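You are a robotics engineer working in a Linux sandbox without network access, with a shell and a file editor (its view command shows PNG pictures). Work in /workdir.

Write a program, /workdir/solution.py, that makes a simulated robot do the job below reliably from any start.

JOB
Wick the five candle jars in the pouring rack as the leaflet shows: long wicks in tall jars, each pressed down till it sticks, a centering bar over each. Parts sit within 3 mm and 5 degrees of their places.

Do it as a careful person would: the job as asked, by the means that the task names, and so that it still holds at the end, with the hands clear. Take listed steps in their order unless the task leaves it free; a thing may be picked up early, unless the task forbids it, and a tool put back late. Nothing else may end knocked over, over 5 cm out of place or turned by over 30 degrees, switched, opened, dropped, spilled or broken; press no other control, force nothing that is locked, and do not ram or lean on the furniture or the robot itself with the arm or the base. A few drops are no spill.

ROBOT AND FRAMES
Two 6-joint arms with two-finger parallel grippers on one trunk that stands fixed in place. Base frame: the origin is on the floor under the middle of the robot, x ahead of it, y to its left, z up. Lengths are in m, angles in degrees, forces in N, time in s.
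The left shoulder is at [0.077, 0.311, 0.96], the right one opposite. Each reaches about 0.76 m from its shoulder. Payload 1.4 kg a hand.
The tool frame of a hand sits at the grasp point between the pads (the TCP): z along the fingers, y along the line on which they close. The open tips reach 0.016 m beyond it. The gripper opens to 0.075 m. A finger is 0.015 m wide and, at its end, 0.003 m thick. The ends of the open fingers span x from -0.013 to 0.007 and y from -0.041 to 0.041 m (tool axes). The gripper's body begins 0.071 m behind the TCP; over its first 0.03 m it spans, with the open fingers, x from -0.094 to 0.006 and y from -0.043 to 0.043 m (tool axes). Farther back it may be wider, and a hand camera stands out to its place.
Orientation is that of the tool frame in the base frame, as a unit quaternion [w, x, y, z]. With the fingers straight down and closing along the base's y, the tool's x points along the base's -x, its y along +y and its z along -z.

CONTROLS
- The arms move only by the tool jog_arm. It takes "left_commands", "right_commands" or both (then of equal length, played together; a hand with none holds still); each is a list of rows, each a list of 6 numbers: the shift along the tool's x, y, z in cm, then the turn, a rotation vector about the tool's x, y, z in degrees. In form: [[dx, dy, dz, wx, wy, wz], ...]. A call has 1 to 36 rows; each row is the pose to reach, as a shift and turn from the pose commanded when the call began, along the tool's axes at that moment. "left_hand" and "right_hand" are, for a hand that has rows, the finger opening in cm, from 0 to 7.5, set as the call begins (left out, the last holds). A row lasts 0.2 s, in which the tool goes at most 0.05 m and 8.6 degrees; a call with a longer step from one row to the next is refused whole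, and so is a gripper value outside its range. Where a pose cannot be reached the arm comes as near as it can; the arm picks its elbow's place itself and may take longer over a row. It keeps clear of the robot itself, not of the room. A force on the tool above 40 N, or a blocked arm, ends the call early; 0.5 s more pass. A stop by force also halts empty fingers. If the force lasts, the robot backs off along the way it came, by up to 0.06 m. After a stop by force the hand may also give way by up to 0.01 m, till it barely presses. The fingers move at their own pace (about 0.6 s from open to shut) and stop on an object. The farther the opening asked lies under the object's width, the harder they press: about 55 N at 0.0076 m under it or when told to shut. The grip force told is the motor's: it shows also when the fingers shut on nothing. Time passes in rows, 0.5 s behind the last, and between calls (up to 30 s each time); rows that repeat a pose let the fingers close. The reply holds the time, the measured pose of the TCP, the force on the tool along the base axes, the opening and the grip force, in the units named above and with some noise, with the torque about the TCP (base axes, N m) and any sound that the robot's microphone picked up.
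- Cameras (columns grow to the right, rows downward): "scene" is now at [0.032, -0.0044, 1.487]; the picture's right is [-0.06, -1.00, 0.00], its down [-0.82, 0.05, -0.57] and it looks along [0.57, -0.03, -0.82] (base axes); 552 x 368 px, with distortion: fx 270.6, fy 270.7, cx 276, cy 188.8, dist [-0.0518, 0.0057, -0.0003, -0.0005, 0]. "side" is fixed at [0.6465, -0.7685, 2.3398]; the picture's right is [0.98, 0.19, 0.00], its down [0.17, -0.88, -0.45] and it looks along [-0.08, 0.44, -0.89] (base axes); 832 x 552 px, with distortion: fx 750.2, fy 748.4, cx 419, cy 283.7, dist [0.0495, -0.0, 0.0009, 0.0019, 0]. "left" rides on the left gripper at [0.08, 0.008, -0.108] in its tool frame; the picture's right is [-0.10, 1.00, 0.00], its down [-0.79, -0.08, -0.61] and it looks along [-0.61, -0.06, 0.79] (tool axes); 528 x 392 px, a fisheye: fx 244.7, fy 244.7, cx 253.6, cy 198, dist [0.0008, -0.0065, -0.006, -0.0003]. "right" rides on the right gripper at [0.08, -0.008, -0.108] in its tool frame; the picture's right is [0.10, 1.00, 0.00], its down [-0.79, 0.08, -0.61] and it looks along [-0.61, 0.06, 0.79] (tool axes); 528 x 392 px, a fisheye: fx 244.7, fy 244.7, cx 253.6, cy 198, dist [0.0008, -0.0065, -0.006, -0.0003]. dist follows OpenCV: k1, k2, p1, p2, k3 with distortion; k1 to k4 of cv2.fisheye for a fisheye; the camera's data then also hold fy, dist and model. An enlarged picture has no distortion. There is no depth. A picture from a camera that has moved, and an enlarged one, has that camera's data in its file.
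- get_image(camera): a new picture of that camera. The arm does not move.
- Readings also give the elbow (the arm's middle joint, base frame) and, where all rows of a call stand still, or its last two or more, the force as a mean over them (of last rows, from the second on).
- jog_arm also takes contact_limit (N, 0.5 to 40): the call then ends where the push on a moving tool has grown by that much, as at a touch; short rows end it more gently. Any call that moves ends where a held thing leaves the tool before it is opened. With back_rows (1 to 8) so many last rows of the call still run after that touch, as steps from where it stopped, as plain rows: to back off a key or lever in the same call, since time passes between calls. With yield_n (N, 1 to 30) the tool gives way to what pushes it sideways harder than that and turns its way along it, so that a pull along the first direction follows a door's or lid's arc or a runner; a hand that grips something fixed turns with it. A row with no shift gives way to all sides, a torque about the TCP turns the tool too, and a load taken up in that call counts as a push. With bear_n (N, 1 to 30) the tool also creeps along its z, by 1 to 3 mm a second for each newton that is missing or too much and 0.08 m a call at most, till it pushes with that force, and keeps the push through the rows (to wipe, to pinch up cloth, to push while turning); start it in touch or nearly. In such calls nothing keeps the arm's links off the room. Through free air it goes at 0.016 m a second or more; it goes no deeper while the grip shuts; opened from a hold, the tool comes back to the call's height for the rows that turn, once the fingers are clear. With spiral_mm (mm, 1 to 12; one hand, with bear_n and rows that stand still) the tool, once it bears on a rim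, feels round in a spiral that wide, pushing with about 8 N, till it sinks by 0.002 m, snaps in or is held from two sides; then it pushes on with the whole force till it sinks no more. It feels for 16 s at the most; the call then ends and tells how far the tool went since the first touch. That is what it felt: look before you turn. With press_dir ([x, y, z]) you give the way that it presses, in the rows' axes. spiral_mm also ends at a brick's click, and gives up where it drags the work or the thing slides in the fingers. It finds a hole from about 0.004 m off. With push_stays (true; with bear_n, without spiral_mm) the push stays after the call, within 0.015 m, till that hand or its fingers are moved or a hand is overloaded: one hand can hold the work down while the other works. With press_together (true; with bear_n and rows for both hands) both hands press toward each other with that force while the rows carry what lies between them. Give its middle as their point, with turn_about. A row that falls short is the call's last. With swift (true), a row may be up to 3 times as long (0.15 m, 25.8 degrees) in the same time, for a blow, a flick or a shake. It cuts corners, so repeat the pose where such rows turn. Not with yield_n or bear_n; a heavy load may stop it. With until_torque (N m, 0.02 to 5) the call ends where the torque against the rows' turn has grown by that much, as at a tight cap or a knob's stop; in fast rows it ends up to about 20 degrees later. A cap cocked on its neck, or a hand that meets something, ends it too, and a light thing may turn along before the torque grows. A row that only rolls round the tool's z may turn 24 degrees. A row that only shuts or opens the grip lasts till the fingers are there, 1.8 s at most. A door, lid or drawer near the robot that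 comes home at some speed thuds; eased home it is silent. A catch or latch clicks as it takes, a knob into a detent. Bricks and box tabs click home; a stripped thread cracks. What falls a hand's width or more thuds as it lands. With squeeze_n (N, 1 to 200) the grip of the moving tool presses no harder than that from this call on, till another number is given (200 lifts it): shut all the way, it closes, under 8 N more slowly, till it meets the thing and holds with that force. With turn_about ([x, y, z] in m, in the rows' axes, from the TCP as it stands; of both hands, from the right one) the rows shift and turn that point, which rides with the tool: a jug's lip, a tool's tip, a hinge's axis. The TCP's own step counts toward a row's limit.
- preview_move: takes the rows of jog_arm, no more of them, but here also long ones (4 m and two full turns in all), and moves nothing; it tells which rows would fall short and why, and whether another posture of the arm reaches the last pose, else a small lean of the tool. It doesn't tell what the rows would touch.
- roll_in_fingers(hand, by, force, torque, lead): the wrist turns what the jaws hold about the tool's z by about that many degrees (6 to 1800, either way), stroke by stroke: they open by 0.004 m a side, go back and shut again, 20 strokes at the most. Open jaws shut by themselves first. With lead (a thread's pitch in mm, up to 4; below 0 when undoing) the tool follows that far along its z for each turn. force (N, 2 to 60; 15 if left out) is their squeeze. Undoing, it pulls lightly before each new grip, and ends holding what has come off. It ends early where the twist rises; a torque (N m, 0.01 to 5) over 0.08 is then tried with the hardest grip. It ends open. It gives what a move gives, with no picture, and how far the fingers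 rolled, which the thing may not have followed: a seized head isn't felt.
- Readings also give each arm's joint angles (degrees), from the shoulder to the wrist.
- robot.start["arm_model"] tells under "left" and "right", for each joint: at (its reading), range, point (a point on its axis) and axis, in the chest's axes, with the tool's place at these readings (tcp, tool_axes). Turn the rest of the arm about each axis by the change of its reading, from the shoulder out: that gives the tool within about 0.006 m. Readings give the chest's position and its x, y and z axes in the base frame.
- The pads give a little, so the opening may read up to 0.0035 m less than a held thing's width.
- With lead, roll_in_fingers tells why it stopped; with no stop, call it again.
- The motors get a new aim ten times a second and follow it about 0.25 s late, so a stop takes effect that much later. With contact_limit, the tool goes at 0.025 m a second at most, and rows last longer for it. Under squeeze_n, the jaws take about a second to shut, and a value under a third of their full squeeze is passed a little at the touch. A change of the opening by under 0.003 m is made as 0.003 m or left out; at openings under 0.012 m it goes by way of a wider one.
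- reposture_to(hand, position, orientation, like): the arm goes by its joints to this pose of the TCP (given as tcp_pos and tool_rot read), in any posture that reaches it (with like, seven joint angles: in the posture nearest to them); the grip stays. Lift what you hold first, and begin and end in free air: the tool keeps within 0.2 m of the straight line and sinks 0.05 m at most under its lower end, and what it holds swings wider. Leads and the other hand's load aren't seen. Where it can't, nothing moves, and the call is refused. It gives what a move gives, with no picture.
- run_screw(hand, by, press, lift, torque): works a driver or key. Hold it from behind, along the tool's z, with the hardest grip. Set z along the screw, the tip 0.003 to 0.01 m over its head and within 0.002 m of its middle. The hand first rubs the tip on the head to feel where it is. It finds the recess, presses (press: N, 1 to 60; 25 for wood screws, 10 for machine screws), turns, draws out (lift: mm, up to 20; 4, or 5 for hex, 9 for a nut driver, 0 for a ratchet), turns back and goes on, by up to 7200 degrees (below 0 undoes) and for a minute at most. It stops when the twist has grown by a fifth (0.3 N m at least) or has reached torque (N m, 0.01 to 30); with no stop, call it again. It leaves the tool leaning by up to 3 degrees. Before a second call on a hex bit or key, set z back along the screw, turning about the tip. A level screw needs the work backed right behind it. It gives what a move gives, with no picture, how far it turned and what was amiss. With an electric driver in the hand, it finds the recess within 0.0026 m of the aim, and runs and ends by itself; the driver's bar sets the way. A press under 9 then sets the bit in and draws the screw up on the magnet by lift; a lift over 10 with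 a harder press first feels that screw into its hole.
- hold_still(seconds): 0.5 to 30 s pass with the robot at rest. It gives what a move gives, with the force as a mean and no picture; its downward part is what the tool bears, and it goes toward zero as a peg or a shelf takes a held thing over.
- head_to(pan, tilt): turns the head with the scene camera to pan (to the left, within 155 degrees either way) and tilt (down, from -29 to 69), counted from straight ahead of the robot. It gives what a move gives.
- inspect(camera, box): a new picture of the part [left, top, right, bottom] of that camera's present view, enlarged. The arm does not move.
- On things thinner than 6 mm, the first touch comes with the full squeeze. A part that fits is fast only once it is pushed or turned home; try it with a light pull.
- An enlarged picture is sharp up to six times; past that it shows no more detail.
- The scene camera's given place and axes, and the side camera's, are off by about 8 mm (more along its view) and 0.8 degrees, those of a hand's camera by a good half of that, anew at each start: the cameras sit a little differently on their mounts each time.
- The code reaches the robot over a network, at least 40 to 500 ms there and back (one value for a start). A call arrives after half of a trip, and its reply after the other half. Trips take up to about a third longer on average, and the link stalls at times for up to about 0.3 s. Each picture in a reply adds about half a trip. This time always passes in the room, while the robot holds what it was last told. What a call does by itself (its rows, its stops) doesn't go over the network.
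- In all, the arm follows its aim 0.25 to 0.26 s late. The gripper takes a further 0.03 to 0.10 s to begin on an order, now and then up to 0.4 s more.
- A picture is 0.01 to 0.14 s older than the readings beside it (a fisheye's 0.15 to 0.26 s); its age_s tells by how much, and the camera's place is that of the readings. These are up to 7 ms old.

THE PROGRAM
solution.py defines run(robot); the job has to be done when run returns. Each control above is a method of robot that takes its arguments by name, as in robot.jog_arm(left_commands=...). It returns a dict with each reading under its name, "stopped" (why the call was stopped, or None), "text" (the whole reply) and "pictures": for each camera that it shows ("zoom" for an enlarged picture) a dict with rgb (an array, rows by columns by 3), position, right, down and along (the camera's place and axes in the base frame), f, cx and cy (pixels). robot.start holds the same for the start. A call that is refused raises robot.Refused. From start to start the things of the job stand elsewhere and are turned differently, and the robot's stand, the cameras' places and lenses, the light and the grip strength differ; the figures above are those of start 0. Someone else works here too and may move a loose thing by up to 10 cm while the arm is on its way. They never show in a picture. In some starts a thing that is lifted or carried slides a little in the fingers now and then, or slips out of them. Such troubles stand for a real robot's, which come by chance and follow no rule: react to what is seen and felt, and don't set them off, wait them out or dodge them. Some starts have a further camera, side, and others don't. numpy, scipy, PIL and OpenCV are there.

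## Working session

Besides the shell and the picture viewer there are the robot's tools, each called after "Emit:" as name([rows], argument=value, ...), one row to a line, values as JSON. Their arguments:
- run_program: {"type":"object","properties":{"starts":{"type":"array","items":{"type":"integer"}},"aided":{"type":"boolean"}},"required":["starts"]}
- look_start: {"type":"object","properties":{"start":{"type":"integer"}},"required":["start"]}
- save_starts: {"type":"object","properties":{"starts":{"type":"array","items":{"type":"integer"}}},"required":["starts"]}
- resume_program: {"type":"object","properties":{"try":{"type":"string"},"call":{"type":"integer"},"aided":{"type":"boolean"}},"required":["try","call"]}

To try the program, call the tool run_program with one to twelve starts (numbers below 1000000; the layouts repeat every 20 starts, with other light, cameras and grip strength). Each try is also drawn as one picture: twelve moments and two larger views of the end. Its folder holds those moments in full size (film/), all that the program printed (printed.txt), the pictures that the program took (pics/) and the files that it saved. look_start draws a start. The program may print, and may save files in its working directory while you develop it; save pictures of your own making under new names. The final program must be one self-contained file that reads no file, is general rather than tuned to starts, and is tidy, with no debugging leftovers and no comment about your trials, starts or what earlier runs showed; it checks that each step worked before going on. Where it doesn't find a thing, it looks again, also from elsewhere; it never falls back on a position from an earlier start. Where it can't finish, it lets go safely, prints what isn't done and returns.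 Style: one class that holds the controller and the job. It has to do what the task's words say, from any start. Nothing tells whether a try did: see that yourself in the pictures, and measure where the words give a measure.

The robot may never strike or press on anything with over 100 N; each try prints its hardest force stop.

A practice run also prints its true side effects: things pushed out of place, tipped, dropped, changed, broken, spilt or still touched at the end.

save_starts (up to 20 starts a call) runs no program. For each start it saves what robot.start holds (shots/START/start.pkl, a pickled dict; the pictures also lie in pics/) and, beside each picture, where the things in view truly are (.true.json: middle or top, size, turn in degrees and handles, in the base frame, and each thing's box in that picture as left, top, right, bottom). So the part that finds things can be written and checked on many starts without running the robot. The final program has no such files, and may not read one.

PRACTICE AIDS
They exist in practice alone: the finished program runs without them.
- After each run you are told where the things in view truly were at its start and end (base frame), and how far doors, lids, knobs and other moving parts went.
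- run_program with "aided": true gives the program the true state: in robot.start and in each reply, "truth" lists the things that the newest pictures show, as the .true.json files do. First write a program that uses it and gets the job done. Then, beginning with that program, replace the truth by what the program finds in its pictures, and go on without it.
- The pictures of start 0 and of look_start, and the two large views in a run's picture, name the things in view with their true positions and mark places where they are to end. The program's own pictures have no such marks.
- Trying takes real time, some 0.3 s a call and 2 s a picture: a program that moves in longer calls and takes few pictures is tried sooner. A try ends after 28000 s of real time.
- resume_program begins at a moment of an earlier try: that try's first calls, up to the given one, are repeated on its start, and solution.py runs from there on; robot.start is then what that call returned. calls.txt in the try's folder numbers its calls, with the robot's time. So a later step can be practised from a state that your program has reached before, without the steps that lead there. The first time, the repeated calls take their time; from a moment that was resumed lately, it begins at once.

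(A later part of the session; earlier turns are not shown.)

```bash
cd /workdir; cat src/h_handle.py
```

```text
    # ------------------------------------------------------------ handling

    def pick(self, move):
        """Grip a part as planned. Returns False if it is not quite as the plan took it to be."""
        hand, part, arm = move.hand, move.part, self.arms[move.hand]
        planned, name = self.where(part), part.name
        hold, up = inverse(planned) @ move.tool, way_out(move.tool)
        self.attempt, self.sounds = (hand, move.tool), []
        self.set_opening(hand, move.width + OPEN_BY)
        self.travel(hand, shifted(move.tool, up * PICK_RISE))
        for rise, within in ((PICK_RISE / 2, 1.5 * MM), (0, 1.2 * MM), (0, 0.8 * MM)):
            first = rise > 0
            view = self.close_up(hand, part)
            if first:
                self.reconsider(view, part)
            found = self.track(view, part)
            if found is False:
                self.lose(part)
                raise RuntimeError(f"the {part.name} is not where it was")
            if found is None and first:
                raise RuntimeError(f"the {part.name} can't be seen from the {hand} hand")
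            if part.name != name or any(extent(twist_between(planned, self.where(part))) > (8 * MM, 5 * DEG)):
                self.back_off(hand)
                return False
            self.align(hand, shifted(self.where(part) @ hold, up * rise), within, 3 * MM if first else 1.5 * within)
        self.set_opening(hand, 0, squeeze_n=200 if part.kind == "wick" else 40)
        if not max(move.width - 4 * MM, 0.6 * MM) < arm.opening < move.width + 2 * MM:
            self.set_opening(hand, move.width + OPEN_BY)
            part.sure = False
            raise RuntimeError(f"the fingers missed the {part.name}")
        self.attach(part, hand)
        self.loosen(part, np.repeat([0.7 * MM, 1.5 * DEG], 3))
        arm.holding, arm.held_width = part, arm.opening
        return True

    def lift(self, hand):
        """Raise the held part clear of what stands close by, and see how it sits in the hand."""
        arm = self.arms[hand]
        skin, others = self.outline_of(arm.holding), self.obstacles()
        near = cKDTree(skin[:, :2]).query(others[:, :2])[0] < 0.02
        rise = max(0.025, others[near, 2].max(initial=0) - skin[:, 2].min() + 0.015)
        arm.trim[2] = 0
        self.steer(hand, self.within_reach(hand, shifted(self.where(hand)[None], UP * rise))[0], pace=0.008)
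        self.observe(hand, [arm.holding])

    def release(self, hand):
        """Take the load off the hand, open it and draw it away."""
        arm = self.arms[hand]
        part, tool = arm.holding, self.where(hand)
        self.attach(part, None)
        self.loosen(part, np.repeat([0.7 * MM, 1.0 * DEG], 3))
        arm.holding = None
        self.steer(hand, tool, push=0.4)
        self.set_opening(hand, arm.held_width + OPEN_BY + MM)
        self.back_off(hand)

    def tool_for(self, hand, pose, rise):
        """The best tool pose in which a hand can bring what it holds to `pose`, and its cost."""
        arm = self.arms[hand]
        cost, tools = self.rate_holds(hand, arm.holding, pose, inverse(arm.holding.pose)[None],
                                      arm.held_width + OPEN_BY, rise, self.obstacles())
        return cost[0], tools[0]

    def new_task(self, hand, seat, supports=()):
        """The task of lowering the held part onto `supports`; `seat` gives its pose at a height above them."""
        part = self.arms[hand].holding
        task = SimpleNamespace(hand=hand, part=part, seat=seat, supports=list(supports), eyes=[hand],
                               spin=nearest_spin(part, inverse(seat(0)) @ self.where(part)),
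                               lags=[(np.inf, 7 * MM)])
        task.rise = self.risen(task)
        return task

    def aim(self, task, rise):
        return task.seat(rise) @ task.spin @ inverse(task.part.pose)

    def risen(self, task):
        return self.where(task.part)[2, 3] - task.seat(0)[2, 3]

    def watch(self, task):
        """Look at the part and at what is to carry it, with each camera that sees them."""
        things = task.supports + [task.part]
        points = np.vstack([carry(task.seat(0), RING_ZONE) if thing is self.rack else self.outline_of(thing)
                            for thing in things])
        found = [self.observe(eye, things, points) for eye in task.eyes]
        for thing, results in zip(things, zip(*found)):
            if False in results and True not in results:
                if thing is task.part and thing.parent is None:
                    self.lose(thing)
                raise RuntimeError(f"the {thing.name} is not as it should be")

    def bring(self, task, rise):
        """Carry the held part to `rise` above its seat; again, if it has slid in the fingers."""
        hand = task.hand
        for _ in range(3):
            cost, tool = self.tool_for(hand, task.seat(0), rise)
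            if not np.isfinite(cost):
                break
            self.attempt = (hand, tool)
            task.spin, task.rise = inverse(task.seat(0)) @ tool @ task.part.pose, rise
            self.travel(hand, self.aim(task, rise))
            self.watch(task)
            if all(extent(twist_between(self.where(hand), self.aim(task, rise))) < (0.012, 5 * DEG)):
                return
        raise RuntimeError(f"the {task.part.name} can't be put down as it is held")

    def sink(self, task, target, step, within=None):
        """Lower the held part till it is `target` above its seat. Returns False if it is stopped before.

        The soft arm moves evenly only one way, so it is never raised here, only steered sideways
        to `within` of the seat's axis. It is stopped when it trails its command by more than it
        did higher up.
        """
        while (risen := self.risen(task)) > target + 0.7 * MM:
            usual = max(lag for height, lag in task.lags if height > risen + 3 * MM)
            if risen - task.rise > usual + 4.5 * MM:
                return False
            task.lags.append((risen, risen - task.rise))
            task.rise -= np.clip(risen - target, 1.5 * MM, step)
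            for _ in range(3):
                self.steer(task.hand, self.aim(task, task.rise), pace=0.005, rest=1)
                if within is None or self.risen(task) - task.rise > usual:
                    break
                miss = twist_between(self.where(task.part), task.seat(task.rise) @ task.spin)
                self.trim_by(task.hand, miss, [0.45, 0.45, 0, 0.3, 0.3, 0.3])
                if np.linalg.norm(miss[:2]) < within:
                    break
        return True

    def touch_down(self, task):
        """Lower the held part till it rests."""
        self.sink(task, -0.015, 0.004)

    def note_slide(self, task, give=0.0):
        """A part can't be below its seat: what it seems to be, beyond `give`, it has slid in the fingers."""
        part, slid = task.part, max(-self.risen(task) - give, 0)
        part.pose = shifted(part.pose, slid * UP @ self.where(part.parent)[:3, :3])
        self.loosen(part, [0, 0, min(slid, 2 * MM), 0, 0, 0])
        return slid

    def put_down(self, hand, pose, blind=False):
        """Put the held part on the board; `blind` if it isn't seen in the hand."""
        task = self.new_task(hand, lambda rise: shifted(pose, UP * rise))
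        task.eyes = [] if blind else [hand]
        self.bring(task, 0.02 + 0.015 * blind)
        self.sink(task, 0.008, 0.006, 2 * MM)
        self.touch_down(task)
        self.note_slide(task, MM)
        self.release(hand)
        if abs(tilt_of(pose) - tilt_of(settled(task.part, pose))) > 5 * DEG:
            self.add_part(task.part, settled(task.part, self.where(task.part)), np.repeat(NUDGE, 3))
        task.eyes = [hand]
        self.watch(task)
        self.rest_on_bench(task.part)

    def post_watch(self, task, height):
        """Have the free hand look from the side at the part as it comes `height` above its seat."""
        hand, middle = OTHER[task.hand], task.seat(height)[:3, 3]
        radius = JAR_RADIUS + 0.002 if task.part.kind == "jar" else 0.004
        points = np.vstack([circle_edge(radius, z, 8, middle=middle)[:, :3] for z in (0.002, 0.008, 0.014)])
        tools = self.vantages(hand, points.mean(0), (0.27, 0.33, 0.4), (20, 35, 50, 60))
        busy = [self.aim(task, rise) for rise in (0, max(height + 0.02, PICK_RISE))]
        if len(tools):
            tools = tools[self.gap_to_other_arm(hand, tools, busy) > 0.035]
        if len(tools):
            hidden, eyes = self.screens(), (tools @ self.arms[hand].mount)[:, :3, 3]
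            aside = unit(np.cross(UP, middle - self.camera(task.hand)[0][:3, 3]))
            scores = (np.abs(unit(middle - eyes) @ aside) - 1.5 * np.linalg.norm(middle - eyes, axis=1)
                      - 2 * np.array([hidden(eye, points).mean() for eye in eyes]))
            for tool in tools[np.argsort(-scores)[:8]]:
                legs, back = self.plan_path(hand, tool), self.way_home(hand, tool)
                if legs and back and self.gap_to_other_arm(hand, waypoints(legs + back, tool), busy).min() > 0.02:
                    self.run_legs(hand, legs)
                    self.set_opening(hand, 0.075)
                    task.eyes.insert(0, hand)
                    self.watch(task)
                    return

    def bear_down(self, task, forces, wobble=0.0):
        """Bear on the held part with each of the forces, then circle by `wobble`. Tells if the arm was stopped."""
        hand, arm = task.hand, self.arms[task.hand]
        rows, task.rise = [arm.command], 0
        for force in forces:
            command = nudged(self.command_for(hand, self.aim(task, 0), force), arm.trim)
            rows += between(rows[-1], command, 0.008, 2 * DEG)
        if wobble:
            rows += [shifted(command, shift) for shift in circle_edge(wobble, 0, 10)[:, :3]]
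        stopped = self.jog(hand, rows[1:] + [command] * 2)
        self.check_grip(hand)
        return bool(stopped)

    def press_home(self, task):
        """Press the held wick ever harder, till it snaps in, slides in the fingers or stalls the arm."""
        for force in PRESS_FORCES:
            if self.sounds[-1:] == [SNAP]:
                break
            if self.bear_down(task, [force]):
                force = 0
                break
            if self.note_slide(task, 2.5 * MM + GIVE * force) > 3 * MM:
                break
        self.bear_down(task, np.linspace(0.6 * force, 0.5, 3))
        self.note_slide(task, MM)

    def sticks(self, task, station):
        """Pull lightly at the held wick, and tell whether its jar comes along."""
        hand, jar, tool = task.hand, self.stations[station]["jar"], self.aim(task, 0)
        for pull in np.arange(1, 12, 0.5):
            self.steer(hand, tool, -pull, rest=1)
            if self.risen(task) > 4 * MM:
                break
        self.loosen(jar, [0.7 * MM, 0.7 * MM, 4 * MM, DEG, DEG, 0])
        self.watch(task)
        task.rise = self.risen(task)
        stuck = self.where(jar)[2, 3] - self.place_of("jar", station)[2, 3] > task.rise / 2
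        self.touch_down(task)
        self.loosen(jar, [0.7 * MM, 0.7 * MM, 10 * MM, DEG, DEG, 0])
        self.register(jar, station)
        return stuck

    def seat_part(self, task, station, mouth, effort):
        """One try at lowering the held part into its seat, whose mouth is that high. Tells if it is home."""
        kind = task.part.kind
        below, step, within = ENTRY[kind]
        task.lags = [(np.inf, (7 + 2 * effort) * MM)]
        if self.sink(task, mouth + 0.007, 0.01, 1.5 * MM):
            self.watch(task)
            if self.sink(task, mouth - below, step, within) and kind != "wick":
                self.sink(task, min(mouth - below, 0.007) if kind == "bar" else mouth, 0.005, 2 * MM)
                self.touch_down(task)
        if kind == "wick" and self.risen(task) < 6 * MM:
            self.press_home(task)
            return self.sounds[-1:] == [SNAP] or self.sticks(task, station)
        if kind != "wick" and 1.2 * MM < self.risen(task) < {"jar": 0.016, "bar": 0.008}[kind]:
            self.bear_down(task, [3 + 1.5 * effort], (2 + effort) * MM)
            self.bear_down(task, [2])
        return self.risen(task) < (2 + 0.8 * effort) * MM

    def insert(self, hand, station):
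        """Put the held part in its place at a station."""
        part, placed = self.arms[hand].holding, self.stations[station]
        kind, depth = part.kind, self.way_in(part.kind, station)
        mouth = JAR_FLOOR - RECESS_FLOOR if kind == "wick" else depth      # where the way gets narrow
        task = self.new_task(hand, lambda rise: self.place_of(kind, station, rise), placed.values() or [self.rack])
        if not self.has_entered(part, station):
            self.lift(hand)
            self.doubted = station
            self.bring(task, depth + 0.018)
        self.doubted = station
        self.post_watch(task, depth)
        for effort in range(4):
            if self.seat_part(task, station, mouth, effort):
                break
            if kind == "bar" and self.risen(task) < depth / 2:
                mouth = BAR_UNDERSIDE       # it is on the wick: only its feet can still catch
            task.rise = max(mouth, self.risen(task)) + 0.018
            self.steer(hand, self.aim(task, task.rise), pace=0.006)
        else:
            raise RuntimeError(f"the {part.name} doesn't go into its place")
        self.note_slide(task, MM)
        self.release(hand)
        self.loosen(self.rack, [0.3 * MM, 0.3 * MM, 0, 0, 0, 0.1 * DEG])
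        self.watch(task)
        self.check_way_up(part)
        if not self.sits_well(part, station):
            self.confirm([*task.supports, part], 2)
        if not self.sits_well(part, station) or self.sounds[-1:] == [POP]:
            raise RuntimeError(f"the {part.name} doesn't sit well")
        self.register(part, station)
        self.doubted = None

    def sits_well(self, part, station):
        return all(self.seat_error(part, station) < ((4 if part.kind == "wick" else 2.8) * MM, 4 * DEG))

    def register(self, part, station):
        """Note that a part is in its place, where it can hardly move any more."""
        placed = self.stations[station]
        support, seat = self.rack, self.seat(part.kind, station)
        if part.kind == "wick":
            support, seat = placed["jar"], frame(UP * RECESS_FLOOR)
        aside, tilt, part.play = {"jar": (0.35 * MM, 0.15 * DEG, (MM, 1.5 * DEG)),
                                  "wick": (0.35 * MM, 0.7 * DEG, (0.3 * MM, 0.7 * DEG)),
                                  "bar": (1.5 * MM, 0.7 * DEG, NUDGE)}[part.kind]
        self.attach(part, support)
        self.constrain(part, support, seat @ nearest_spin(part, inverse(seat) @ part.pose),
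                       [aside, aside, 0.3 * MM, tilt, tilt, 10])
        placed[part.kind] = part
```

```bash
cd /workdir; cat src/i_job.py; cat src/d_track.py
```

```text
    # ------------------------------------------------------------ the job

    def fill(self, kind, station):
        """Bring a part to its place at a station, by way of the board where it needs another grip."""
        for _ in range(6):
            if not self.spares(kind, station):
                return
            move = self.plan_move(kind, station)
            if self.pick(move):
                if move.stop is None:
                    self.insert(move.hand, station)
                    print(f"the {move.part.name} is in place at ring {station + 1}")
                    return
                self.lift(move.hand)
                self.put_down(move.hand, move.stop)
        raise RuntimeError(f"no {kind} got to ring {station + 1}")

    def empty_hand(self, hand):
        """Leave a held part in the seat that it has entered, or else put it on the board."""
        part = self.arms[hand].holding
        if not any(self.has_entered(part, station) for station in range(5)):
            self.lift(hand)
            for attitude in (np.eye(3), self.where(part)[:3, :3]):
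                options = [(self.tool_for(hand, pose, 0.02)[0], pose) for pose in self.laid_down(part, attitude)]
                cost, pose = min(options, key=lambda option: option[0])
                if np.isfinite(cost) and self.failures["put down"] < 4:
                    self.failures["put down"] += 1
                    self.put_down(hand, pose, blind=self.failures["put down"] > 2)
                    self.failures["put down"] = 0
                    return
            pose = resting(part, self.where(part)[:3, :3], np.array([*self.where(part)[:2, 3], BOARD]))
            self.touch_down(self.new_task(hand, lambda rise: shifted(pose, UP * rise)))
        self.failures["put down"] = 0
        self.release(hand)

    def trace_fall(self):
        """See whether a part that slipped over its station has dropped into it; else it is lost."""
        part, self.fallen = self.fallen, None
        for station, placed in enumerate(self.stations):
            if len(placed) == KINDS.index(part.kind):
                seat, pose = self.place_of(part.kind, station), self.where(part)
                if np.linalg.norm((seat - pose)[:2, 3]) < 0.025:
                    self.add_part(part, seat @ level_frame((0, 0, 0), yaw_of(inverse(seat) @ pose)),
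                                  [4 * MM, 4 * MM, 3 * MM, 7 * DEG, 7 * DEG, 7 * DEG])
                    if self.confirm([part], 2)[0]:
                        return
        self.lose(part)

    def check_station(self, station):
        """Look whether all at a station is still in its place; what isn't has to be done again."""
        placed = self.stations[station]
        things = [self.rack, *placed.values()]
        found = self.confirm(things, 1)
        if not found[0]:
            self.find_rack()
        if not found[0] or not all(self.sits_well(part, station) for part in placed.values()):
            found = self.confirm(things, 2)
        fine = True
        for part, there in zip(things[1:], found[1:]):
            covered = part.kind != "bar" and "bar" in placed and found[-1]
            loose = part.kind == "wick" and station == self.doubted and self.sounds[-1:] == [POP]
            fine = fine and (there or covered) and not loose and self.sits_well(part, station)
            if not fine:
                print(f"the {part.name} at ring {station + 1} is out of place")
                self.attach(placed.pop(part.kind), None)
                part.play = NUDGE
                if not there:
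                    self.lose(part)
        return fine

    def put_right(self):
        """After a mishap: empty the hands, and find out where everything is."""
        for hand in HANDS:
            if self.arms[hand].holding is not None:
                self.empty_hand(hand)
        if self.attempt is not None:
            hand, self.attempt = self.attempt[0], None
            self.back_off(hand)
        if self.fallen is not None:
            self.trace_fall()
        if self.doubted is not None:
            self.check_station(self.doubted)
            self.doubted = None
        self.search()

    def next_step(self):
        """The kind and station of the next part to place, or None."""
        for (number, kind), station in itertools.product(enumerate(KINDS), STATION_ORDER):
            if (len(self.stations[station]) == number and self.failures[kind, station] < PATIENCE
                    and self.spares(kind, station)):
                return kind, station
        return None

    def work(self):
        """Take step after step, till all is in place and checked or nothing more can be done."""
        surveyed, stage = False, KINDS[0]
        while self.failures[None] < 2 * PATIENCE:
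            step = None
            try:
                if not surveyed:
                    self.survey()
                    surveyed = True
                self.put_right()
                step = self.next_step()
                if stage != (step and step[0]):     # before the leaflet's next step, look again for what is missing
                    stage = step and step[0]
                    self.given_up.clear()
                elif step is not None:
                    self.fill(*step)
                    self.attempt = None
                elif all([self.check_station(station) for station in range(5)]):
                    return
                else:
                    self.failures[None] += 2
            except (RuntimeError, ValueError, self.robot.Refused) as error:
                self.note_failure(step, error, 1 if surveyed else 5)

    def note_failure(self, step, error, weight):
        print(error)
        self.failures[step] += weight
        if self.attempt is not None:
            self.mishaps.append(self.attempt)

    def finish(self):
        """Let go, clear the hands, and tell what isn't done."""
        for hand, _ in itertools.product(HANDS, range(4)):
            try:
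                if self.arms[hand].holding is not None:
                    self.empty_hand(hand)
                self.park(hand)
            except (RuntimeError, ValueError, self.robot.Refused) as error:
                print(error)
        undone = [f"{kind} at ring {station + 1}" for kind in KINDS
                  for station, placed in enumerate(self.stations) if kind not in placed]
        print("Not done: " + ", ".join(undone) if undone else "All five jars are wicked and have their bars.")


def run(robot):
    wicker = CandleWicker(robot)
    wicker.work()
    wicker.finish()

    def calibrate_camera(self, hand):
        """Find how the camera sits on its hand, from the fingers at two openings."""
        for opening in (0.04, 0.075):
            self.set_opening(hand, opening)
            fingers = SimpleNamespace(kind="fingers", swatch=np.zeros((0, 3)),
                                      edges=numbered(finger_edges(self.arms[hand].opening)))
            view = self.look(hand, carry(self.where(hand), fingers.edges[fingers.edges[:, 2] > -0.025, :3]))
            fit = self.fit_known(view, hand, fingers)
            if fit is None or fit.quality < FAIR_FIT:
                return False
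            self.absorb(hand, hand, fit)
        return True

    def track(self, view, part, slacks=(NUDGE, SLIDE)):
        """Update a part from a view, allowing for it having moved by each of `slacks` in turn.

        Returns True if it was found, False if it is missing, None if it is out of sight.
        """
        fit, moved = self.fit_known(view, part), part.play
        least_share = {"rack": 0.06, "wick": 0.15, "bar": 0.45 if part.parent == OTHER[view.hand] else 0.25}
        if fit is None or fit.share < least_share.get(part.kind, 0.25):
            return None
        freedom = np.array([1, 1, 0.1, 0.1, 0.1, 1]) if part.flat else 1
        held = part.parent in HANDS
        seated = part.parent is not None and not held
        for slack in slacks[:1] if held or (seated and part.kind == "wick") else slacks:
            if fit.quality < (0.55 if seated else SURE_FIT if slack is NUDGE else 0.65) or fit.strain > 15:
                wider = self.fit_known(view, part, slack=np.diag(np.repeat(slack, 3) * freedom))
                if wider and wider.quality > fit.quality + 0.08 and wider.share > 0.7 * fit.share:
                    fit, moved = wider, part.play if slack is NUDGE else slack
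        discoloured = part.parent is None and part.grips and colour_error(view, fit) > 0.15
        if fit.quality < (0.8 if discoloured else 0.64 if part.parent == view.hand else FAIR_FIT):
            return False
        self.loosen(part, np.repeat([0.03 * MM, 0.02 * DEG], 3) * freedom)
        states = self.arms[view.hand].states[PLAY]
        for share in (0.1, 0.25, 0.5, 1, 2):
            if self.surprise(view.hand, part, fit) > 25:
                if not slacks:
                    return False
                self.loosen(part, share * np.repeat(moved, 3) * freedom)
                self.covariance[states, states] += (2 * share * PLAY_SPREAD) ** 2 * (part.parent != view.hand)
        self.absorb(view.hand, part, fit)
        return True

    def outline_of(self, part):
        return carry(self.where(part), part.skin)

    def observe(self, hand, parts, points=None):
        """Look closely at some parts; tell for each what `track` found."""
        if points is None:
            points = np.vstack([self.outline_of(part) for part in parts])
        view = self.look(hand, points)
        found = [self.track(view, part) for part in parts]
        return [self.find_in_hand(hand) if result is False and part.parent == hand else result
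                for part, result in zip(parts, found)]

    def find_in_hand(self, hand):
        """Look for the held part wherever it may have slid and turned to between the pads."""
        part, pads = self.arms[hand].holding, self.where(hand) @ frame(UP * 0.008)
        hold, guesses = inverse(pads) @ self.where(part), []
        for depth, angle in itertools.product(range(-7, 29, 7), range(-48, 49, 12)):
            guess = shifted(pads @ frame(rotation=turn([0, angle * DEG, 0])) @ hold, -depth * MM * way_out(pads))
            if np.linalg.norm(carry(inverse(pads) @ guess, part.skin)[:, ::2], axis=1).min() < 0.011:
                guesses.append((guess, 6 * bool(depth or angle) + abs(depth) / 4 + abs(angle) / 7))
        view = self.look(hand, np.vstack([carry(guess, part.skin) for guess, _ in guesses] + [pads[:3, 3]]))
        self.claim_edges(view, [other for other in self.parts if other is not part])
        play = twice(pads[:3, :3]) * [3 * MM, 0.6 * MM, 3 * MM, 1.5 * DEG, 5 * DEG, 1.5 * DEG]
        best, most = None, 0
        for guess, doubt in guesses:
            fit = self.fit_known(view, part, guess=guess, slack=lever(guess[:3, 3] - pads[:3, 3]) @ play)
            if fit and fit.quality > FAIR_FIT and evidence(view, fit) - doubt > most:
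                best, most = fit, evidence(view, fit) - doubt
        if best is not None:
            part.pose = inverse(self.where(hand)) @ best.pose
            self.loosen(part, np.repeat(NUDGE, 3))
            self.absorb(hand, part, best)
        return best is not None

    def close_up(self, hand, part):
        """A close picture that shows all of a part, whichever size it is."""
        return self.look(hand, np.vstack([carry(self.where(part), model.skin) for model in self.models[part.kind]]))

    def reconsider(self, view, part):
        """Correct a part that a view shows to be of the other length, or another way up."""
        pose, middle = self.where(part), frame(UP * part.height / 2)
        eye = unit((self.camera(view.hand)[0] - pose @ middle)[:3, 3])
        if part.kind == "jar" and abs(eye @ pose[:3, 2]) < np.cos(30 * DEG):
            return      # from its side, it looks the same either way up
        rolls = {"jar": (180,), "wick": (), "bar": (90, 180, 270)}[part.kind]
        rivals = [(part, pose)] + [(part, pose @ middle @ frame(rotation=turn([roll * DEG, 0, 0])) @ inverse(middle))
                                   for roll in rolls]
        rivals += [(model, pose) for model in self.models["wick"] if part.kind == "wick" and model.size != part.size]
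        fits = [self.fit_known(view, part, model, guess, np.diag(np.repeat([MM, DEG], 3))) for model, guess in rivals]
        if all(fits) and max(fit.quality for fit in fits) > 0.6:
            # A jar's opening and a bar's feet have so many edges that some of them fit even the far side.
            scores = [evidence(view, fit) - 4 * (part.kind == "jar" and eye @ fit.pose[:3, 2] > 0)
                      + 150 * fit.quality * (part.kind == "bar") for fit in fits]
            best = np.argmax(scores - 3 * (np.arange(len(fits)) > 0))
            model, guess = rivals[best]
            if model is not part:
                vars(part).update(vars(model))
            elif best:
                part.pose = part.pose @ inverse(pose) @ guess
                self.loosen(part, np.repeat([2 * MM, DEG], 3))

    def rest_on_bench(self, part):
        """If a part is about as it would rest on the board or table, it rests on it."""
        pose = self.where(part)
        gap = self.edge_gap(carry(pose, UP * part.height / 2))
        rest = shifted(settled(part, pose), UP * (TABLE - BOARD) * (gap < 0))
        twist = twist_between(pose, rest)
        if np.linalg.norm(twist[3:]) < (2 if abs(gap) < 0.03 else 4) * DEG and abs(twist[2]) < 4 * MM:
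            self.constrain(part, None, rest, [1, 1, (0.3 if gap > 0 else 0.8) * MM, 0.15 * DEG, 0.15 * DEG, 10])
            part.flat = gap > 0.035
```

```bash
cd /workdir; sed -n 1276,1500p runs/023_start1122/out.txt | cut -c1-200
```

```text
FILL wick 3 [1809s t903]
  PLAN right tall wick at (351.0 -90.7 750.1) t0.1 y146.4 cost 0.6 width 3 tool (347.3 -86.7 834.1) head-49 lean-25 side0  0s
  PICK  [1809s t903]
  TRAVEL right (347.3 -86.8 879.1) head-49 lean-25 side0 [1809s t903]
    jog right n2  t906 at (493.1 -158.5 894.3) lag (0.4 -0.1 0.2) (0.0 0.1 -0.0) F (-1.3 -1.4 -0.7) w 0.017 
    jog right n32  t914 at (347.4 -88.5 893.6) lag (-0.0 -1.5 -1.0) (-0.1 0.4 0.1) F (0.2 -0.1 -0.6) w 0.017 
    jog right n2  t915 at (348.9 -86.2 883.1) lag (1.7 0.5 4.1) (0.4 -0.3 0.0) F (0.4 -0.7 0.9) w 0.017 
    view 154 right f1078 grain 0.009 call 509
      reconsider tall wick (351.0 -90.7 750.1) t0.1 y146.4 ['65/0.91', '55/0.87']
      tall wick: True q0.90/s1/v1.00 d (0.0 -0.0 -0.0) (-0.1 0.0 -0.0) now (351.0 -90.7 750.1) t0.0 y146.4
    jog right n2  t917 at (347.9 -86.3 860.3) lag (0.6 0.3 3.7) (0.5 -0.1 0.0) F (2.4 3.0 0.6) w 0.017 
      err (0.6 0.4 3.7) (0.5 -0.1 -0.0) push trim (0.0 0.0 0.0)
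    jog right n1  t918 at (347.1 -86.6 857.0) lag (0.1 0.1 3.0) (0.3 -0.1 0.1) F (-1.4 -1.7 0.3) w 0.017 
      err (-0.2 0.0 0.4) (0.3 -0.1 0.1) push trim (-0.3 -0.2 -2.6)
    view 155 right f992 grain 0.010 call 512
      tall wick: True q0.88/s1/v1.00 d (0.0 -0.0 -0.0) (-0.0 -0.0 -0.0) now (351.0 -90.7 750.1) t0.0 y146.4
    jog right n2  t920 at (347.8 -87.0 834.1) lag (0.8 -0.3 2.6) (0.4 -0.1 -0.0) F (0.0 0.0 0.4) w 0.017 
      err (0.5 -0.4 -0.0) (0.4 -0.1 -0.0) push trim (-0.3 -0.2 -2.6)
    view 156 right f893 grain 0.011 call 514
      tall wick: True q0.87/s3/v1.00 d (-0.0 -0.0 0.0) (-0.0 0.0 -0.0) now (351.0 -90.7 750.1) t0.0 y146.4
    jog right n1  t921 at (347.7 -86.4 834.1) lag (0.6 0.4 2.6) (0.4 -0.1 -0.0) F (0.4 0.7 0.7) w 0.017 
      err (0.3 0.2 -0.0) (0.4 -0.1 -0.0) push trim (-0.3 -0.2 -2.6)
    jog right n1 {'right_hand': 0, 'squeeze_n': 200} t922 at (347.8 -86.6 833.5) lag (0.7 0.3 2.0) (0.2 -0.1 -0.1) F (-1.1 -0.2 0.6) w 0.0019 
  -> pick True
  INSERT right 3 [1829s t922]
  LIFT right [1829s t922]
    jog right n4  t924 at (346.5 -88.3 854.9) lag (-1.0 -1.5 -3.6) (-0.2 0.2 0.1) F (0.1 -0.4 -0.8) w 0.0019 
      err (-1.3 -1.7 -3.6) (-0.2 0.2 0.1) push trim (-0.3 -0.2 0.0)
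    view 157 right f895 grain 0.012 call 518
      tall wick: True q0.90/s1/v0.74 d (0.6 0.4 0.1) (0.8 0.7 -0.0) now (350.3 -92.4 771.5) t1.0 y146.5
  BRING tall wick rise -13.7 0.0780 [1833s t924]
  TRAVEL right (485.0 0.2 924.9) head15 lean-26 side0 [1833s t924]
  PARK left [1833s t924]
    jog left n18  t929 at (293.5 439.3 969.8) lag (3.5 -0.5 -0.2) (-0.1 -0.1 -0.4) F (3.2 1.7 1.5) w 0.0747 
    jog right n5  t931 at (346.4 -88.1 927.1) lag (-0.4 0.3 -2.9) (-0.1 0.1 0.2) F (-2.8 -1.8 -1.1) w 0.0019 
    jog right n14  t934 at (483.8 -0.3 933.9) lag (-1.4 -0.3 4.0) (-0.1 -0.5 -0.1) F (-2.7 -2.0 -0.9) w 0.0019 
    jog right n2  t935 at (485.5 1.2 931.4) lag (0.4 0.8 6.7) (0.2 -0.8 -0.2) F (0.5 -0.2 0.5) w 0.0019 
    view 158 right f515 grain 0.016 call 523
      tall jar: True q0.70/s3/v0.75 d (0.1 -0.3 -0.0) (-0.0 0.0 -0.0) now (491.5 1.9 757.7) t0.2 y74.3
      tall wick: True q0.79/s12/v0.75 d (-0.4 -0.2 -0.3) (0.5 -1.4 0.0) now (492.9 4.2 847.8) t2.2 y-150.3
  POST_WATCH tall wick rise 78.0 0.0600 [1850s t935]
    jog left n26  t943 at (437.6 179.7 937.5) lag (0.9 2.3 0.9) (0.5 0.1 0.5) F (-0.7 0.3 -0.2) w 0.0747 
    view 159 left f699 grain 0.018 call 526
      tall jar: True q0.76/s12/v0.65 d (-0.2 -0.2 -0.0) (-0.0 0.1 0.0) now (491.3 1.7 757.7) t0.2 y74.4
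      tall wick: True q0.77/s4/v0.78 d (0.7 0.2 -0.7) (-0.1 0.1 -0.0) now (492.9 4.1 846.8) t2.0 y-150.3
    view 160 right f522 grain 0.016 call 527
      tall jar: True q0.70/s0/v0.75 d (0.0 0.0 0.0) (-0.0 0.0 -0.0) now (491.3 1.7 757.7) t0.3 y74.4
      tall wick: True q0.76/s3/v0.75 d (-0.0 0.0 -0.0) (0.1 -0.0 0.0) now (493.1 3.9 846.6) t2.1 y-150.3
  SEAT_PART tall wick rise 78.0 3 0.0030 0 [1865s t943]
  SINK tall wick rise 78.0 0.0100 0.0100 0.0015 [1865s t943]
    jog right n4  t946 at (487.2 1.3 917.7) lag (0.4 0.9 1.9) (0.1 -0.4 -0.3) F (-2.3 -2.1 0.1) w 0.0019 
      err (0.5 0.9 1.8) (0.1 -0.4 -0.2) push trim (0.0 0.0 0.0)
    jog right n4  t948 at (486.6 0.4 907.7) lag (0.3 0.5 1.8) (-0.1 -0.3 -0.3) F (1.7 0.7 0.8) w 0.0019 
      err (-0.1 0.0 1.8) (-0.2 -0.2 -0.2) push trim (-0.5 -0.5 0.0)
    jog right n4  t949 at (485.8 -0.1 895.8) lag (-0.4 -0.1 -0.2) (-0.4 -0.0 -0.3) F (-3.6 -2.3 -0.4) w 0.0019 
      err (-1.0 -0.5 -0.1) (-0.4 0.1 -0.1) push trim (-0.5 -0.4 0.0)
    jog right n2  t950 at (486.8 0.7 895.8) lag (0.0 0.2 -0.2) (-0.2 -0.2 0.0) F (1.1 1.2 0.0) w 0.0019 
      err (0.0 0.3 -0.2) (-0.0 -0.1 0.2) push trim (-0.0 0.1 0.0)
    jog right n3  t952 at (486.8 0.4 885.9) lag (0.1 0.1 -0.1) (-0.2 -0.2 0.1) F (0.9 0.4 0.9) w 0.0019 
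      err (0.0 0.0 -0.1) (-0.0 -0.1 0.2) push trim (-0.1 -0.0 0.0)
    jog right n3  t953 at (486.9 0.4 878.5) lag (0.3 0.0 2.6) (-0.1 -0.3 0.2) F (0.6 0.7 0.4) w 0.0019 
      err (0.1 0.0 2.6) (0.1 -0.2 0.2) push trim (-0.1 -0.0 0.0)
    jog right n3  t954 at (487.2 0.9 870.7) lag (0.7 0.5 4.8) (0.2 -0.4 0.2) F (0.6 0.9 1.3) w 0.0019 
      err (0.4 0.5 4.8) (0.3 -0.1 0.2) push trim (-0.3 -0.1 0.0)
    jog right n3  t955 at (486.6 0.2 860.2) lag (0.5 0.3 4.2) (0.2 -0.3 0.3) F (-0.3 0.1 0.4) w 0.0019 
      err (-0.1 -0.2 4.2) (0.2 -0.0 0.2) push trim (-0.6 -0.6 0.0)
    jog right n2  t956 at (486.1 0.1 855.5) lag (-0.0 0.3 1.6) (-0.0 0.1 0.2) F (-2.4 -2.1 -1.0) w 0.0019 
      err (-0.6 -0.3 1.8) (-0.1 0.4 0.1) push trim (-0.6 -0.6 0.0)
  -> sink True risen 7.5
    view 161 left f1033 grain 0.018 call 537
      tall jar: True q0.76/s10/v0.63 d (0.0 0.1 0.0) (0.1 -0.0 -0.0) now (491.3 1.8 757.7) t0.2 y74.4
      tall wick: None q0.69/s0/v0.13 d (0.0 0.0 0.0) (0.0 0.0 0.0) now (490.1 1.3 771.3) t0.5 y-150.2
    view 162 right f722 grain 0.016 call 538
      tall jar: True q0.69/s1/v0.68 d (0.1 -0.0 0.0) (-0.0 0.0 -0.0) now (491.4 1.7 757.7) t0.2 y74.4
      tall wick: True q0.66/s2/v0.18 q0.86/s8/v0.28 d (-1.8 -0.6 -3.3) (1.7 -5.1 -0.0) now (488.6 1.1 767.6) t5.0 y-150.1
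  SINK tall wick rise 5.8 -0.0000 0.0040 0.0012 [1884s t956]
    jog right n4  t959 at (497.5 4.2 855.4) lag (1.1 1.0 2.3) (0.2 -0.7 -0.0) F (-3.2 -1.8 -0.5) w 0.0019 
      err (1.2 0.6 2.2) (0.1 -0.6 -0.1) push trim (-0.0 -0.4 0.0)
    jog right n2  t960 at (496.0 4.2 855.3) lag (0.6 1.4 2.1) (0.1 -0.2 0.0) F (5.8 4.8 0.7) w 0.0019 
      err (-0.3 0.6 2.1) (0.0 0.1 -0.1) push trim (-0.9 -0.8 0.0)
    jog right n2  t962 at (496.4 2.6 849.9) lag (0.8 0.0 0.6) (0.1 -0.1 0.0) F (1.9 2.3 -0.7) w 0.0019 
      err (0.1 -1.0 0.7) (0.0 0.2 -0.1) push trim (-0.7 -1.1 0.0)
  -> sink True risen -1.3
  PRESS_HOME tall wick rise -2.0 [1891s t962]
  BEAR_DOWN tall wick rise -2.0  [1891s t962]
    jog right n6  t963 at (494.9 3.3 847.0) lag (10.6 7.4 18.8) (2.0 -3.1 -0.0) F (-2.4 -1.6 2.1) w 0.0019 
  BEAR_DOWN tall wick rise 0.0  [1898s t963]
    jog right n6  t965 at (494.4 3.7 845.0) lag (22.4 15.5 38.8) (4.4 -6.4 -0.1) F (1.8 1.0 10.0) w 0.0019 
    slid 0.3
  BEAR_DOWN tall wick rise 0.0  [1905s t965]
    jog right n5  t967 at (493.8 3.5 843.9) lag (32.3 22.0 54.8) (6.0 -8.9 -0.2) F (-1.7 -1.0 11.3) w 0.0019 
  BEAR_DOWN tall wick rise 0.0  [1911s t967]
    jog right n4  t968 at (493.3 3.6 843.2) lag (39.9 27.3 66.0) (7.3 -10.8 -0.1) F (0.5 0.8 15.9) w 0.0019 
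  BEAR_DOWN tall wick rise 0.0  [1916s t968]
    jog right n4  t970 at (492.0 3.6 842.4) lag (47.0 32.7 76.7) (8.6 -12.9 -0.1) F (-0.3 0.4 18.1) w 0.0019 
  BEAR_DOWN tall wick rise 0.0  [1921s t970]
    jog right n4  t971 at (491.6 2.7 841.1) lag (55.2 37.3 86.6) (9.9 -14.9 -0.1) F (0.7 0.7 21.2) w 0.0019 
  BEAR_DOWN tall wick rise 0.0  [1927s t971]
    jog right n4  t973 at (490.2 2.4 838.9) lag (62.7 42.7 94.8) (11.1 -16.5 -0.1) F (-1.8 -1.0 23.0) w 0.0019 
    slid 0.6
  BEAR_DOWN tall wick rise 0.0  [1933s t973]
    jog right n4  t974 at (489.5 3.0 837.9) lag (71.1 49.4 104.4) (12.4 -18.5 -0.1) F (0.0 -0.4 26.2) w 0.0019 
    slid 0.1
  BEAR_DOWN tall wick rise 0.0  [1938s t974]
    jog right n22  t979 at (495.6 3.1 848.6) lag (1.0 0.8 0.4) (0.3 0.1 -0.1) F (-1.6 -1.4 -0.3) w 0.0019 
    slid 0.6
  -> press_home None risen -1.0
  STICKS tall wick rise 0.0 3 [1959s t979]
    jog right n2  t980 at (497.5 3.8 851.2) lag (-0.4 -0.6 -3.2) (-0.1 0.7 -0.0) F (-1.0 -0.4 -1.7) w 0.0019 
      err (1.2 0.2 1.6) (0.2 0.2 -0.2) push -1.0 trim (-0.6 -0.6 0.0)
    jog right n2  t981 at (498.9 4.7 852.6) lag (-0.2 -0.3 -4.0) (-0.1 0.4 -0.1) F (1.6 1.5 -1.2) w 0.0019 
      err (2.5 1.1 3.0) (0.4 -0.4 -0.2) push -1.5 trim (-0.6 -0.6 0.0)
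    jog right n2  t982 at (499.8 5.2 855.1) lag (-0.3 -0.5 -3.9) (-0.3 0.3 -0.1) F (1.2 0.2 -0.9) w 0.0019 
      err (3.5 1.6 5.4) (0.5 -0.9 -0.2) push -2.0 trim (-0.6 -0.6 0.0)
    view 163 left f1052 grain 0.018 call 554
      tall jar: True q0.81/s1/v0.64 d (0.5 0.1 -0.2) (0.6 0.0 -0.0) now (491.9 1.8 757.5) t0.6 y74.4
      tall wick: None - d (0.0 0.0 0.0) (0.0 -0.0 0.0) now (496.1 4.1 769.1) t0.9 y-150.4
    view 164 right f714 grain 0.017 call 555
      tall jar: True q0.86/s4/v0.72 d (-0.3 0.5 0.4) (-0.5 -0.1 0.0) now (491.6 2.4 758.0) t0.2 y74.4
      tall wick: True q0.75/s2/v0.34 q0.76/s1/v0.37 d (-0.1 0.1 0.1) (0.2 0.0 0.0) now (496.7 4.2 768.8) t1.2 y-150.4
  SINK tall wick rise 5.0 -0.0150 0.0040 [1971s t982]
    jog right n3  t986 at (497.4 3.7 854.9) lag (1.4 -0.2 4.3) (0.4 -0.3 -0.1) F (-0.9 -1.7 0.1) w 0.0019 
      err (0.8 -0.7 4.3) (0.3 -0.1 -0.2) push trim (-0.6 -0.6 0.0)
    jog right n2  t987 at (497.5 3.9 850.9) lag (1.5 0.0 4.3) (0.2 -0.2 -0.0) F (-0.4 -1.0 0.6) w 0.0019 
      err (0.9 -0.5 4.3) (0.2 0.0 -0.1) push trim (-0.6 -0.6 0.0)
    jog right n2  t988 at (497.4 3.4 849.0) lag (1.4 -0.5 6.3) (0.2 -0.2 -0.1) F (-2.2 -1.1 1.7) w 0.0019 
      err (0.8 -1.0 6.4) (0.2 0.0 -0.2) push trim (-0.6 -0.6 0.0)
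    jog right n2  t989 at (497.0 3.9 847.8) lag (1.0 0.0 9.1) (0.3 -0.2 -0.0) F (0.9 1.0 4.6) w 0.0019 
      err (0.4 -0.4 9.2) (0.3 0.1 -0.1) push trim (-0.6 -0.6 0.0)
    jog right n2  t990 at (497.2 4.2 847.1) lag (1.1 0.3 12.4) (0.3 -0.2 -0.0) F (2.5 2.0 5.8) w 0.0019 
      err (0.6 -0.2 12.5) (0.3 0.1 -0.1) push trim (-0.6 -0.6 0.0)
  -> sink False risen -2.5
  REGISTER tall jar 3 [1988s t990]
  -> sticks False risen -2.5
  -> seat_part False risen -2.5
    jog right n6  t992 at (496.8 4.2 871.9) lag (0.5 1.3 1.3) (0.2 -0.2 -0.0) F (-3.9 -3.4 -1.4) w 0.0019 
      err (-0.1 0.7 1.4) (0.1 0.0 -0.1) push trim (-0.6 -0.6 0.0)
  SEAT_PART tall wick rise 21.0 3 0.0030 1 [1992s t992]
  SINK tall wick rise 21.0 0.0100 0.0100 0.0015 [1992s t992]
    jog right n4  t993 at (496.4 2.6 860.4) lag (0.0 -0.3 -0.3) (0.0 0.2 -0.1) F (-0.3 -1.0 -0.3) w 0.0019 
      err (-0.6 -0.9 -0.1) (-0.0 0.5 -0.1) push trim (-0.6 -0.6 0.0)
    jog right n2  t994 at (497.1 3.4 861.1) lag (0.2 0.0 0.5) (0.0 0.2 -0.1) F (-1.3 -1.6 -1.2) w 0.0019 
      err (0.1 -0.1 0.6) (-0.0 0.2 -0.1) push trim (-0.0 -0.2 0.0)
    jog right n2  t995 at (497.4 3.7 861.1) lag (0.3 0.2 2.1) (0.1 0.3 -0.1) F (-0.5 -0.7 0.6) w 0.0019 
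      err (0.4 0.2 2.1) (0.1 0.3 -0.1) push trim (0.1 -0.1 0.0)
    jog right n2  t996 at (497.7 3.8 860.6) lag (0.6 0.5 3.1) (0.2 0.2 -0.3) F (-0.6 -1.3 0.4) w 0.0019 
      err (0.7 0.2 3.2) (0.1 0.2 -0.2) push trim (0.1 -0.3 0.0)
    jog right n2  t997 at (497.0 2.8 854.2) lag (0.2 -0.3 -1.8) (-0.0 0.4 -0.3) F (5.1 3.7 0.1) w 0.0019 
      err (0.0 -0.7 -1.7) (-0.1 0.2 -0.1) push trim (-0.1 -0.5 0.0)
  -> sink True risen 4.7
    view 165 left f1036 grain 0.018 call 567
      tall jar: True q0.77/s6/v0.63 d (0.3 0.1 -0.0) (0.2 0.1 -0.0) now (492.3 1.6 757.8) t0.2 y74.4
      tall wick: None - d (0.0 0.0 0.0) (0.0 0.0 -0.0) now (491.6 0.6 768.5) t0.3 y-150.4
    view 166 right f764 grain 0.017 call 568
      tall jar: True q0.84/s2/v0.69 d (-0.0 0.0 0.1) (-0.1 0.0 -0.0) now (492.3 1.7 757.8) t0.2 y74.4
      tall wick: True q0.78/s4/v0.30 d (0.1 0.2 0.4) (0.2 -0.3 -0.0) now (491.8 0.8 768.0) t0.2 y-150.3
  SINK tall wick rise 6.3 -0.0000 0.0040 0.0012 [2004s t997]
    jog right n2  t1000 at (497.9 4.7 853.3) lag (0.2 0.9 1.7) (0.2 0.2 -0.2) F (-1.6 -2.1 0.5) w 0.0019 
      err (0.2 0.9 1.7) (0.1 -0.0 -0.0) push trim (0.0 -0.0 0.0)
    jog right n2  t1001 at (498.7 4.4 851.7) lag (1.1 1.0 4.2) (0.3 0.1 -0.3) F (-0.4 0.7 1.0) w 0.0019 
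      err (1.0 0.6 4.2) (0.1 -0.1 -0.1) push trim (-0.1 -0.5 0.0)
    jog right n2  t1002 at (498.7 4.4 851.7) lag (1.7 1.4 4.3) (0.3 0.0 -0.3) F (0.5 0.5 1.0) w 0.0019 
      err (1.0 0.6 4.2) (0.1 -0.1 -0.1) push trim (-0.6 -0.9 0.0)
    jog right n2  t1003 at (498.1 3.7 848.3) lag (1.6 1.0 0.8) (0.3 0.1 -0.2) F (2.0 1.3 0.3) w 0.0019 
      err (0.4 -0.2 0.8) (0.1 -0.0 0.1) push trim (-1.2 -1.2 0.0)
  -> sink True risen -0.9
  PRESS_HOME tall wick rise -1.7 [2012s t1003]
  BEAR_DOWN tall wick rise -1.7  [2012s t1003]
    jog right n6  t1005 at (497.1 3.8 846.7) lag (12.1 8.1 20.7) (2.5 -3.4 0.0) F (1.6 -0.2 4.5) w 0.0019 
  BEAR_DOWN tall wick rise 0.0  [2019s t1005]
    jog right n6  t1007 at (496.6 4.1 844.9) lag (23.7 15.9 40.9) (4.8 -6.7 -0.1) F (1.2 2.3 10.0) w 0.0019 
  BEAR_DOWN tall wick rise 0.0  [2026s t1007]
    jog right n5  t1008 at (495.5 4.9 843.7) lag (32.9 23.1 56.4) (6.4 -9.1 -0.1) F (1.1 0.5 13.3) w 0.0019 
  BEAR_DOWN tall wick rise 0.0  [2033s t1008]
    jog right n4  t1010 at (494.8 4.3 842.9) lag (40.3 27.6 67.6) (7.6 -11.2 -0.1) F (0.7 0.9 16.1) w 0.0019 
  BEAR_DOWN tall wick rise 0.0  [2038s t1010]
    jog right n4  t1011 at (494.2 4.0 842.0) lag (47.9 32.6 78.3) (8.9 -13.1 -0.1) F (-0.1 0.0 19.2) w 0.0019 
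  BEAR_DOWN tall wick rise 0.0  [2045s t1011]
    jog right n4  t1013 at (493.3 4.9 841.4) lag (55.6 39.0 88.7) (10.0 -14.7 -0.2) F (-0.5 -0.2 20.0) w 0.0019 
  BEAR_DOWN tall wick rise 0.0  [2050s t1013]
    jog right n4  t1014 at (491.7 4.0 838.6) lag (62.7 43.7 96.6) (11.1 -16.6 -0.1) F (0.2 -1.8 21.9) w 0.0019 
  BEAR_DOWN tall wick rise 0.0  [2056s t1014]
    jog right n4  t1016 at (491.3 3.8 837.6) lag (71.2 49.3 105.7) (12.5 -18.6 -0.2) F (0.6 0.2 27.5) w 0.0019 
  BEAR_DOWN tall wick rise 0.0  [2061s t1016]
    jog right n22  t1021 at (497.2 3.7 848.6) lag (2.0 1.7 1.7) (0.5 -0.4 -0.0) F (-1.5 -0.8 -0.2) w 0.0019 
  -> press_home None risen -0.7
  STICKS tall wick rise 0.0 3 [2081s t1021]
    jog right n2  t1022 at (497.8 3.8 851.4) lag (-0.6 -0.1 -2.5) (-0.1 0.6 0.0) F (-0.1 -0.6 0.0) w 0.0019 
      err (0.2 -0.0 2.2) (0.1 -0.3 0.2) push -1.0 trim (-1.4 -1.2 0.0)
    jog right n2  t1023 at (499.4 4.0 852.1) lag (-0.1 -0.5 -4.0) (-0.0 0.4 -0.0) F (2.3 1.9 -0.5) w 0.0019 
      err (1.8 0.2 2.9) (0.4 -0.8 0.2) push -1.5 trim (-1.4 -1.2 0.0)
    jog right n2  t1024 at (500.3 4.9 855.9) lag (-0.3 -0.4 -2.5) (-0.0 0.5 0.1) F (-0.8 -1.4 -0.1) w 0.0019 
      err (2.6 1.1 6.7) (0.6 -1.0 0.3) push -2.0 trim (-1.4 -1.2 0.0)
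    view 167 left f1027 grain 0.017 call 585
      tall jar: True q0.78/s1/v0.63 d (-0.2 -0.2 -0.0) (0.3 0.2 -0.0) now (492.0 1.4 757.8) t0.5 y74.4
      tall wick: None - d (0.0 0.0 0.0) (-0.0 -0.0 0.0) now (496.4 3.6 770.4) t1.1 y-149.9
    view 168 right f720 grain 0.017 call 586
      tall jar: True q0.83/s2/v0.73 d (-0.1 0.1 0.2) (-0.3 -0.1 0.0) now (492.0 1.5 758.0) t0.2 y74.4
      tall wick: True q0.82/s2/v0.37 d (0.1 0.1 0.2) (0.2 -0.2 0.0) now (497.5 4.2 770.4) t1.5 y-150.0
  SINK tall wick rise 6.6 -0.0150 0.0040 [2095s t1024]
    jog right n3  t1027 at (497.4 3.4 854.0) lag (1.3 0.8 2.5) (0.4 -0.3 0.1) F (-1.2 -1.1 -0.2) w 0.0019 
      err (-0.1 -0.4 2.5) (0.2 -0.4 0.3) push trim (-1.4 -1.2 0.0)
    jog right n2  t1028 at (496.8 2.7 849.6) lag (0.7 0.1 2.0) (0.1 0.0 0.0) F (1.1 -0.1 1.2) w 0.0019 
      err (-0.7 -1.0 2.0) (-0.1 -0.1 0.3) push trim (-1.4 -1.2 0.0)
    jog right n2  t1029 at (496.8 2.6 848.0) lag (0.7 -0.0 4.4) (0.1 0.0 0.0) F (2.2 2.9 3.2) w 0.0019 
      err (-0.6 -1.2 4.4) (-0.1 -0.1 0.3) push trim (-1.4 -1.2 0.0)
    jog right n2  t1030 at (497.4 4.1 847.6) lag (1.2 1.4 8.1) (0.4 -0.2 -0.1) F (2.8 3.1 5.6) w 0.0019 
      err (-0.1 0.3 8.0) (0.2 -0.3 0.2) push trim (-1.4 -1.2 0.0)
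    jog right n2  t1031 at (497.4 3.7 847.0) lag (1.2 0.9 11.5) (0.5 -0.2 -0.0) F (3.6 3.5 5.7) w 0.0019 
      err (-0.1 -0.1 11.4) (0.3 -0.3 0.2) push trim (-1.4 -1.2 0.0)
    jog right n2  t1032 at (496.7 3.6 847.1) lag (0.5 0.8 15.7) (0.6 -0.5 0.0) F (0.6 1.1 5.3) w 0.0019 
      err (-0.8 -0.2 15.5) (0.4 -0.6 0.2) push trim (-1.4 -1.2 0.0)
  -> sink False risen -2.0
  REGISTER tall jar 3 [2115s t1032]
  -> sticks False risen -2.0
  -> seat_part False risen -2.0
    jog right n7  t1034 at (497.4 2.5 871.3) lag (1.2 -0.1 1.2) (0.4 -0.1 -0.1) F (-5.4 -3.8 -0.9) w 0.0019 
      err (-0.2 -1.2 1.3) (0.1 -0.2 0.2) push trim (-1.4 -1.2 0.0)
  SEAT_PART tall wick rise 21.0 3 0.0030 2 [2120s t1034]
  SINK tall wick rise 21.0 0.0100 0.0100 0.0015 [2120s t1034]
    jog right n4  t1036 at (496.8 3.1 861.2) lag (0.6 0.6 1.2) (0.2 0.1 0.0) F (0.9 1.3 0.5) w 0.0019 
      err (-0.8 -0.6 1.2) (-0.0 0.0 0.3) push trim (-1.4 -1.2 0.0)
    jog right n2  t1037 at (496.8 3.1 859.1) lag (0.2 0.3 1.2) (0.1 0.3 0.1) F (1.1 0.4 1.2) w 0.0019 
      err (-0.8 -0.6 1.3) (-0.0 0.1 0.3) push trim (-1.0 -0.9 0.0)
  -> sink True risen 10.1
```

```bash
cd /workdir; export OMP_NUM_THREADS=1; cat dev/vw.py; python dev/vw.py 023_start1122 159 160 161 162 163 164
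```

```text
import sys;sys.path[:0]=['dev','.']
from t1 import *
def load(run,n):
    d=pickle.load(open(f'runs/{run}/views/{n:04d}.pkl','rb'));d['pic']['rgb']=cv2.imdecode(d['pic']['rgb'],1);return d
if __name__=='__main__':
    run=sys.argv[1];ims=[];raw='raw' in sys.argv
    for n in [int(a) for a in sys.argv[2:] if a!='raw']:
        d=load(run,n);im=overlay(SimpleNamespace(picture=d['pic']),[] if raw else [f for _,_,f in d['fits']],1.5)
        cv2.putText(im,f"{n} {d['hand']}",(5,25),0,.9,(255,255,0),2);ims.append(im)
    c=min(len(ims),3);k=600 if len(ims)>2 else 790;sheet(ims,'v/a.png',c,k,k)
import copy
_cache={}
def blank(run):
    if run not in _cache:_cache[run]=CandleWicker(SimpleNamespace(start=pickle.load(open(f'runs/{run}/start.pkl','rb'))))
    w=copy.copy(_cache[run]);w.parts=[];w.arms={h:copy.copy(a) for h,a in w.arms.items()};w.stations=[{} for _ in range(5)];w.looked_at=[];return w
def rebuild(run,n):
    d=load(run,n)
    w=blank(run);sn=d['snap'];w.state=sn['state'];w.covariance=sn['cov'].astype(float)
    for k,sz,pose,par,sts,*x in sn['parts']:
        if (k,sz) not in _cache:_cache[k,sz]=new_part(k,sz)
        p=copy.copy(_cache[k,sz]);p.pose,p.parent,p.states=pose,par,sts;p.lost=False;p.play=NUDGE;p.flat=not p.grips;w.parts.append(p)
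        if x:p.lost,p.play=x
        if k in('rack','board'):setattr(w,k,p)
    for p in w.parts:
        if isinstance(p.parent,int):p.parent=w.parts[p.parent]
    for h in HANDS:w.arms[h].reading,w.arms[h].opening=sn['arms'][h]
    return w,w.new_view(d['hand'],d['pic']),d
```

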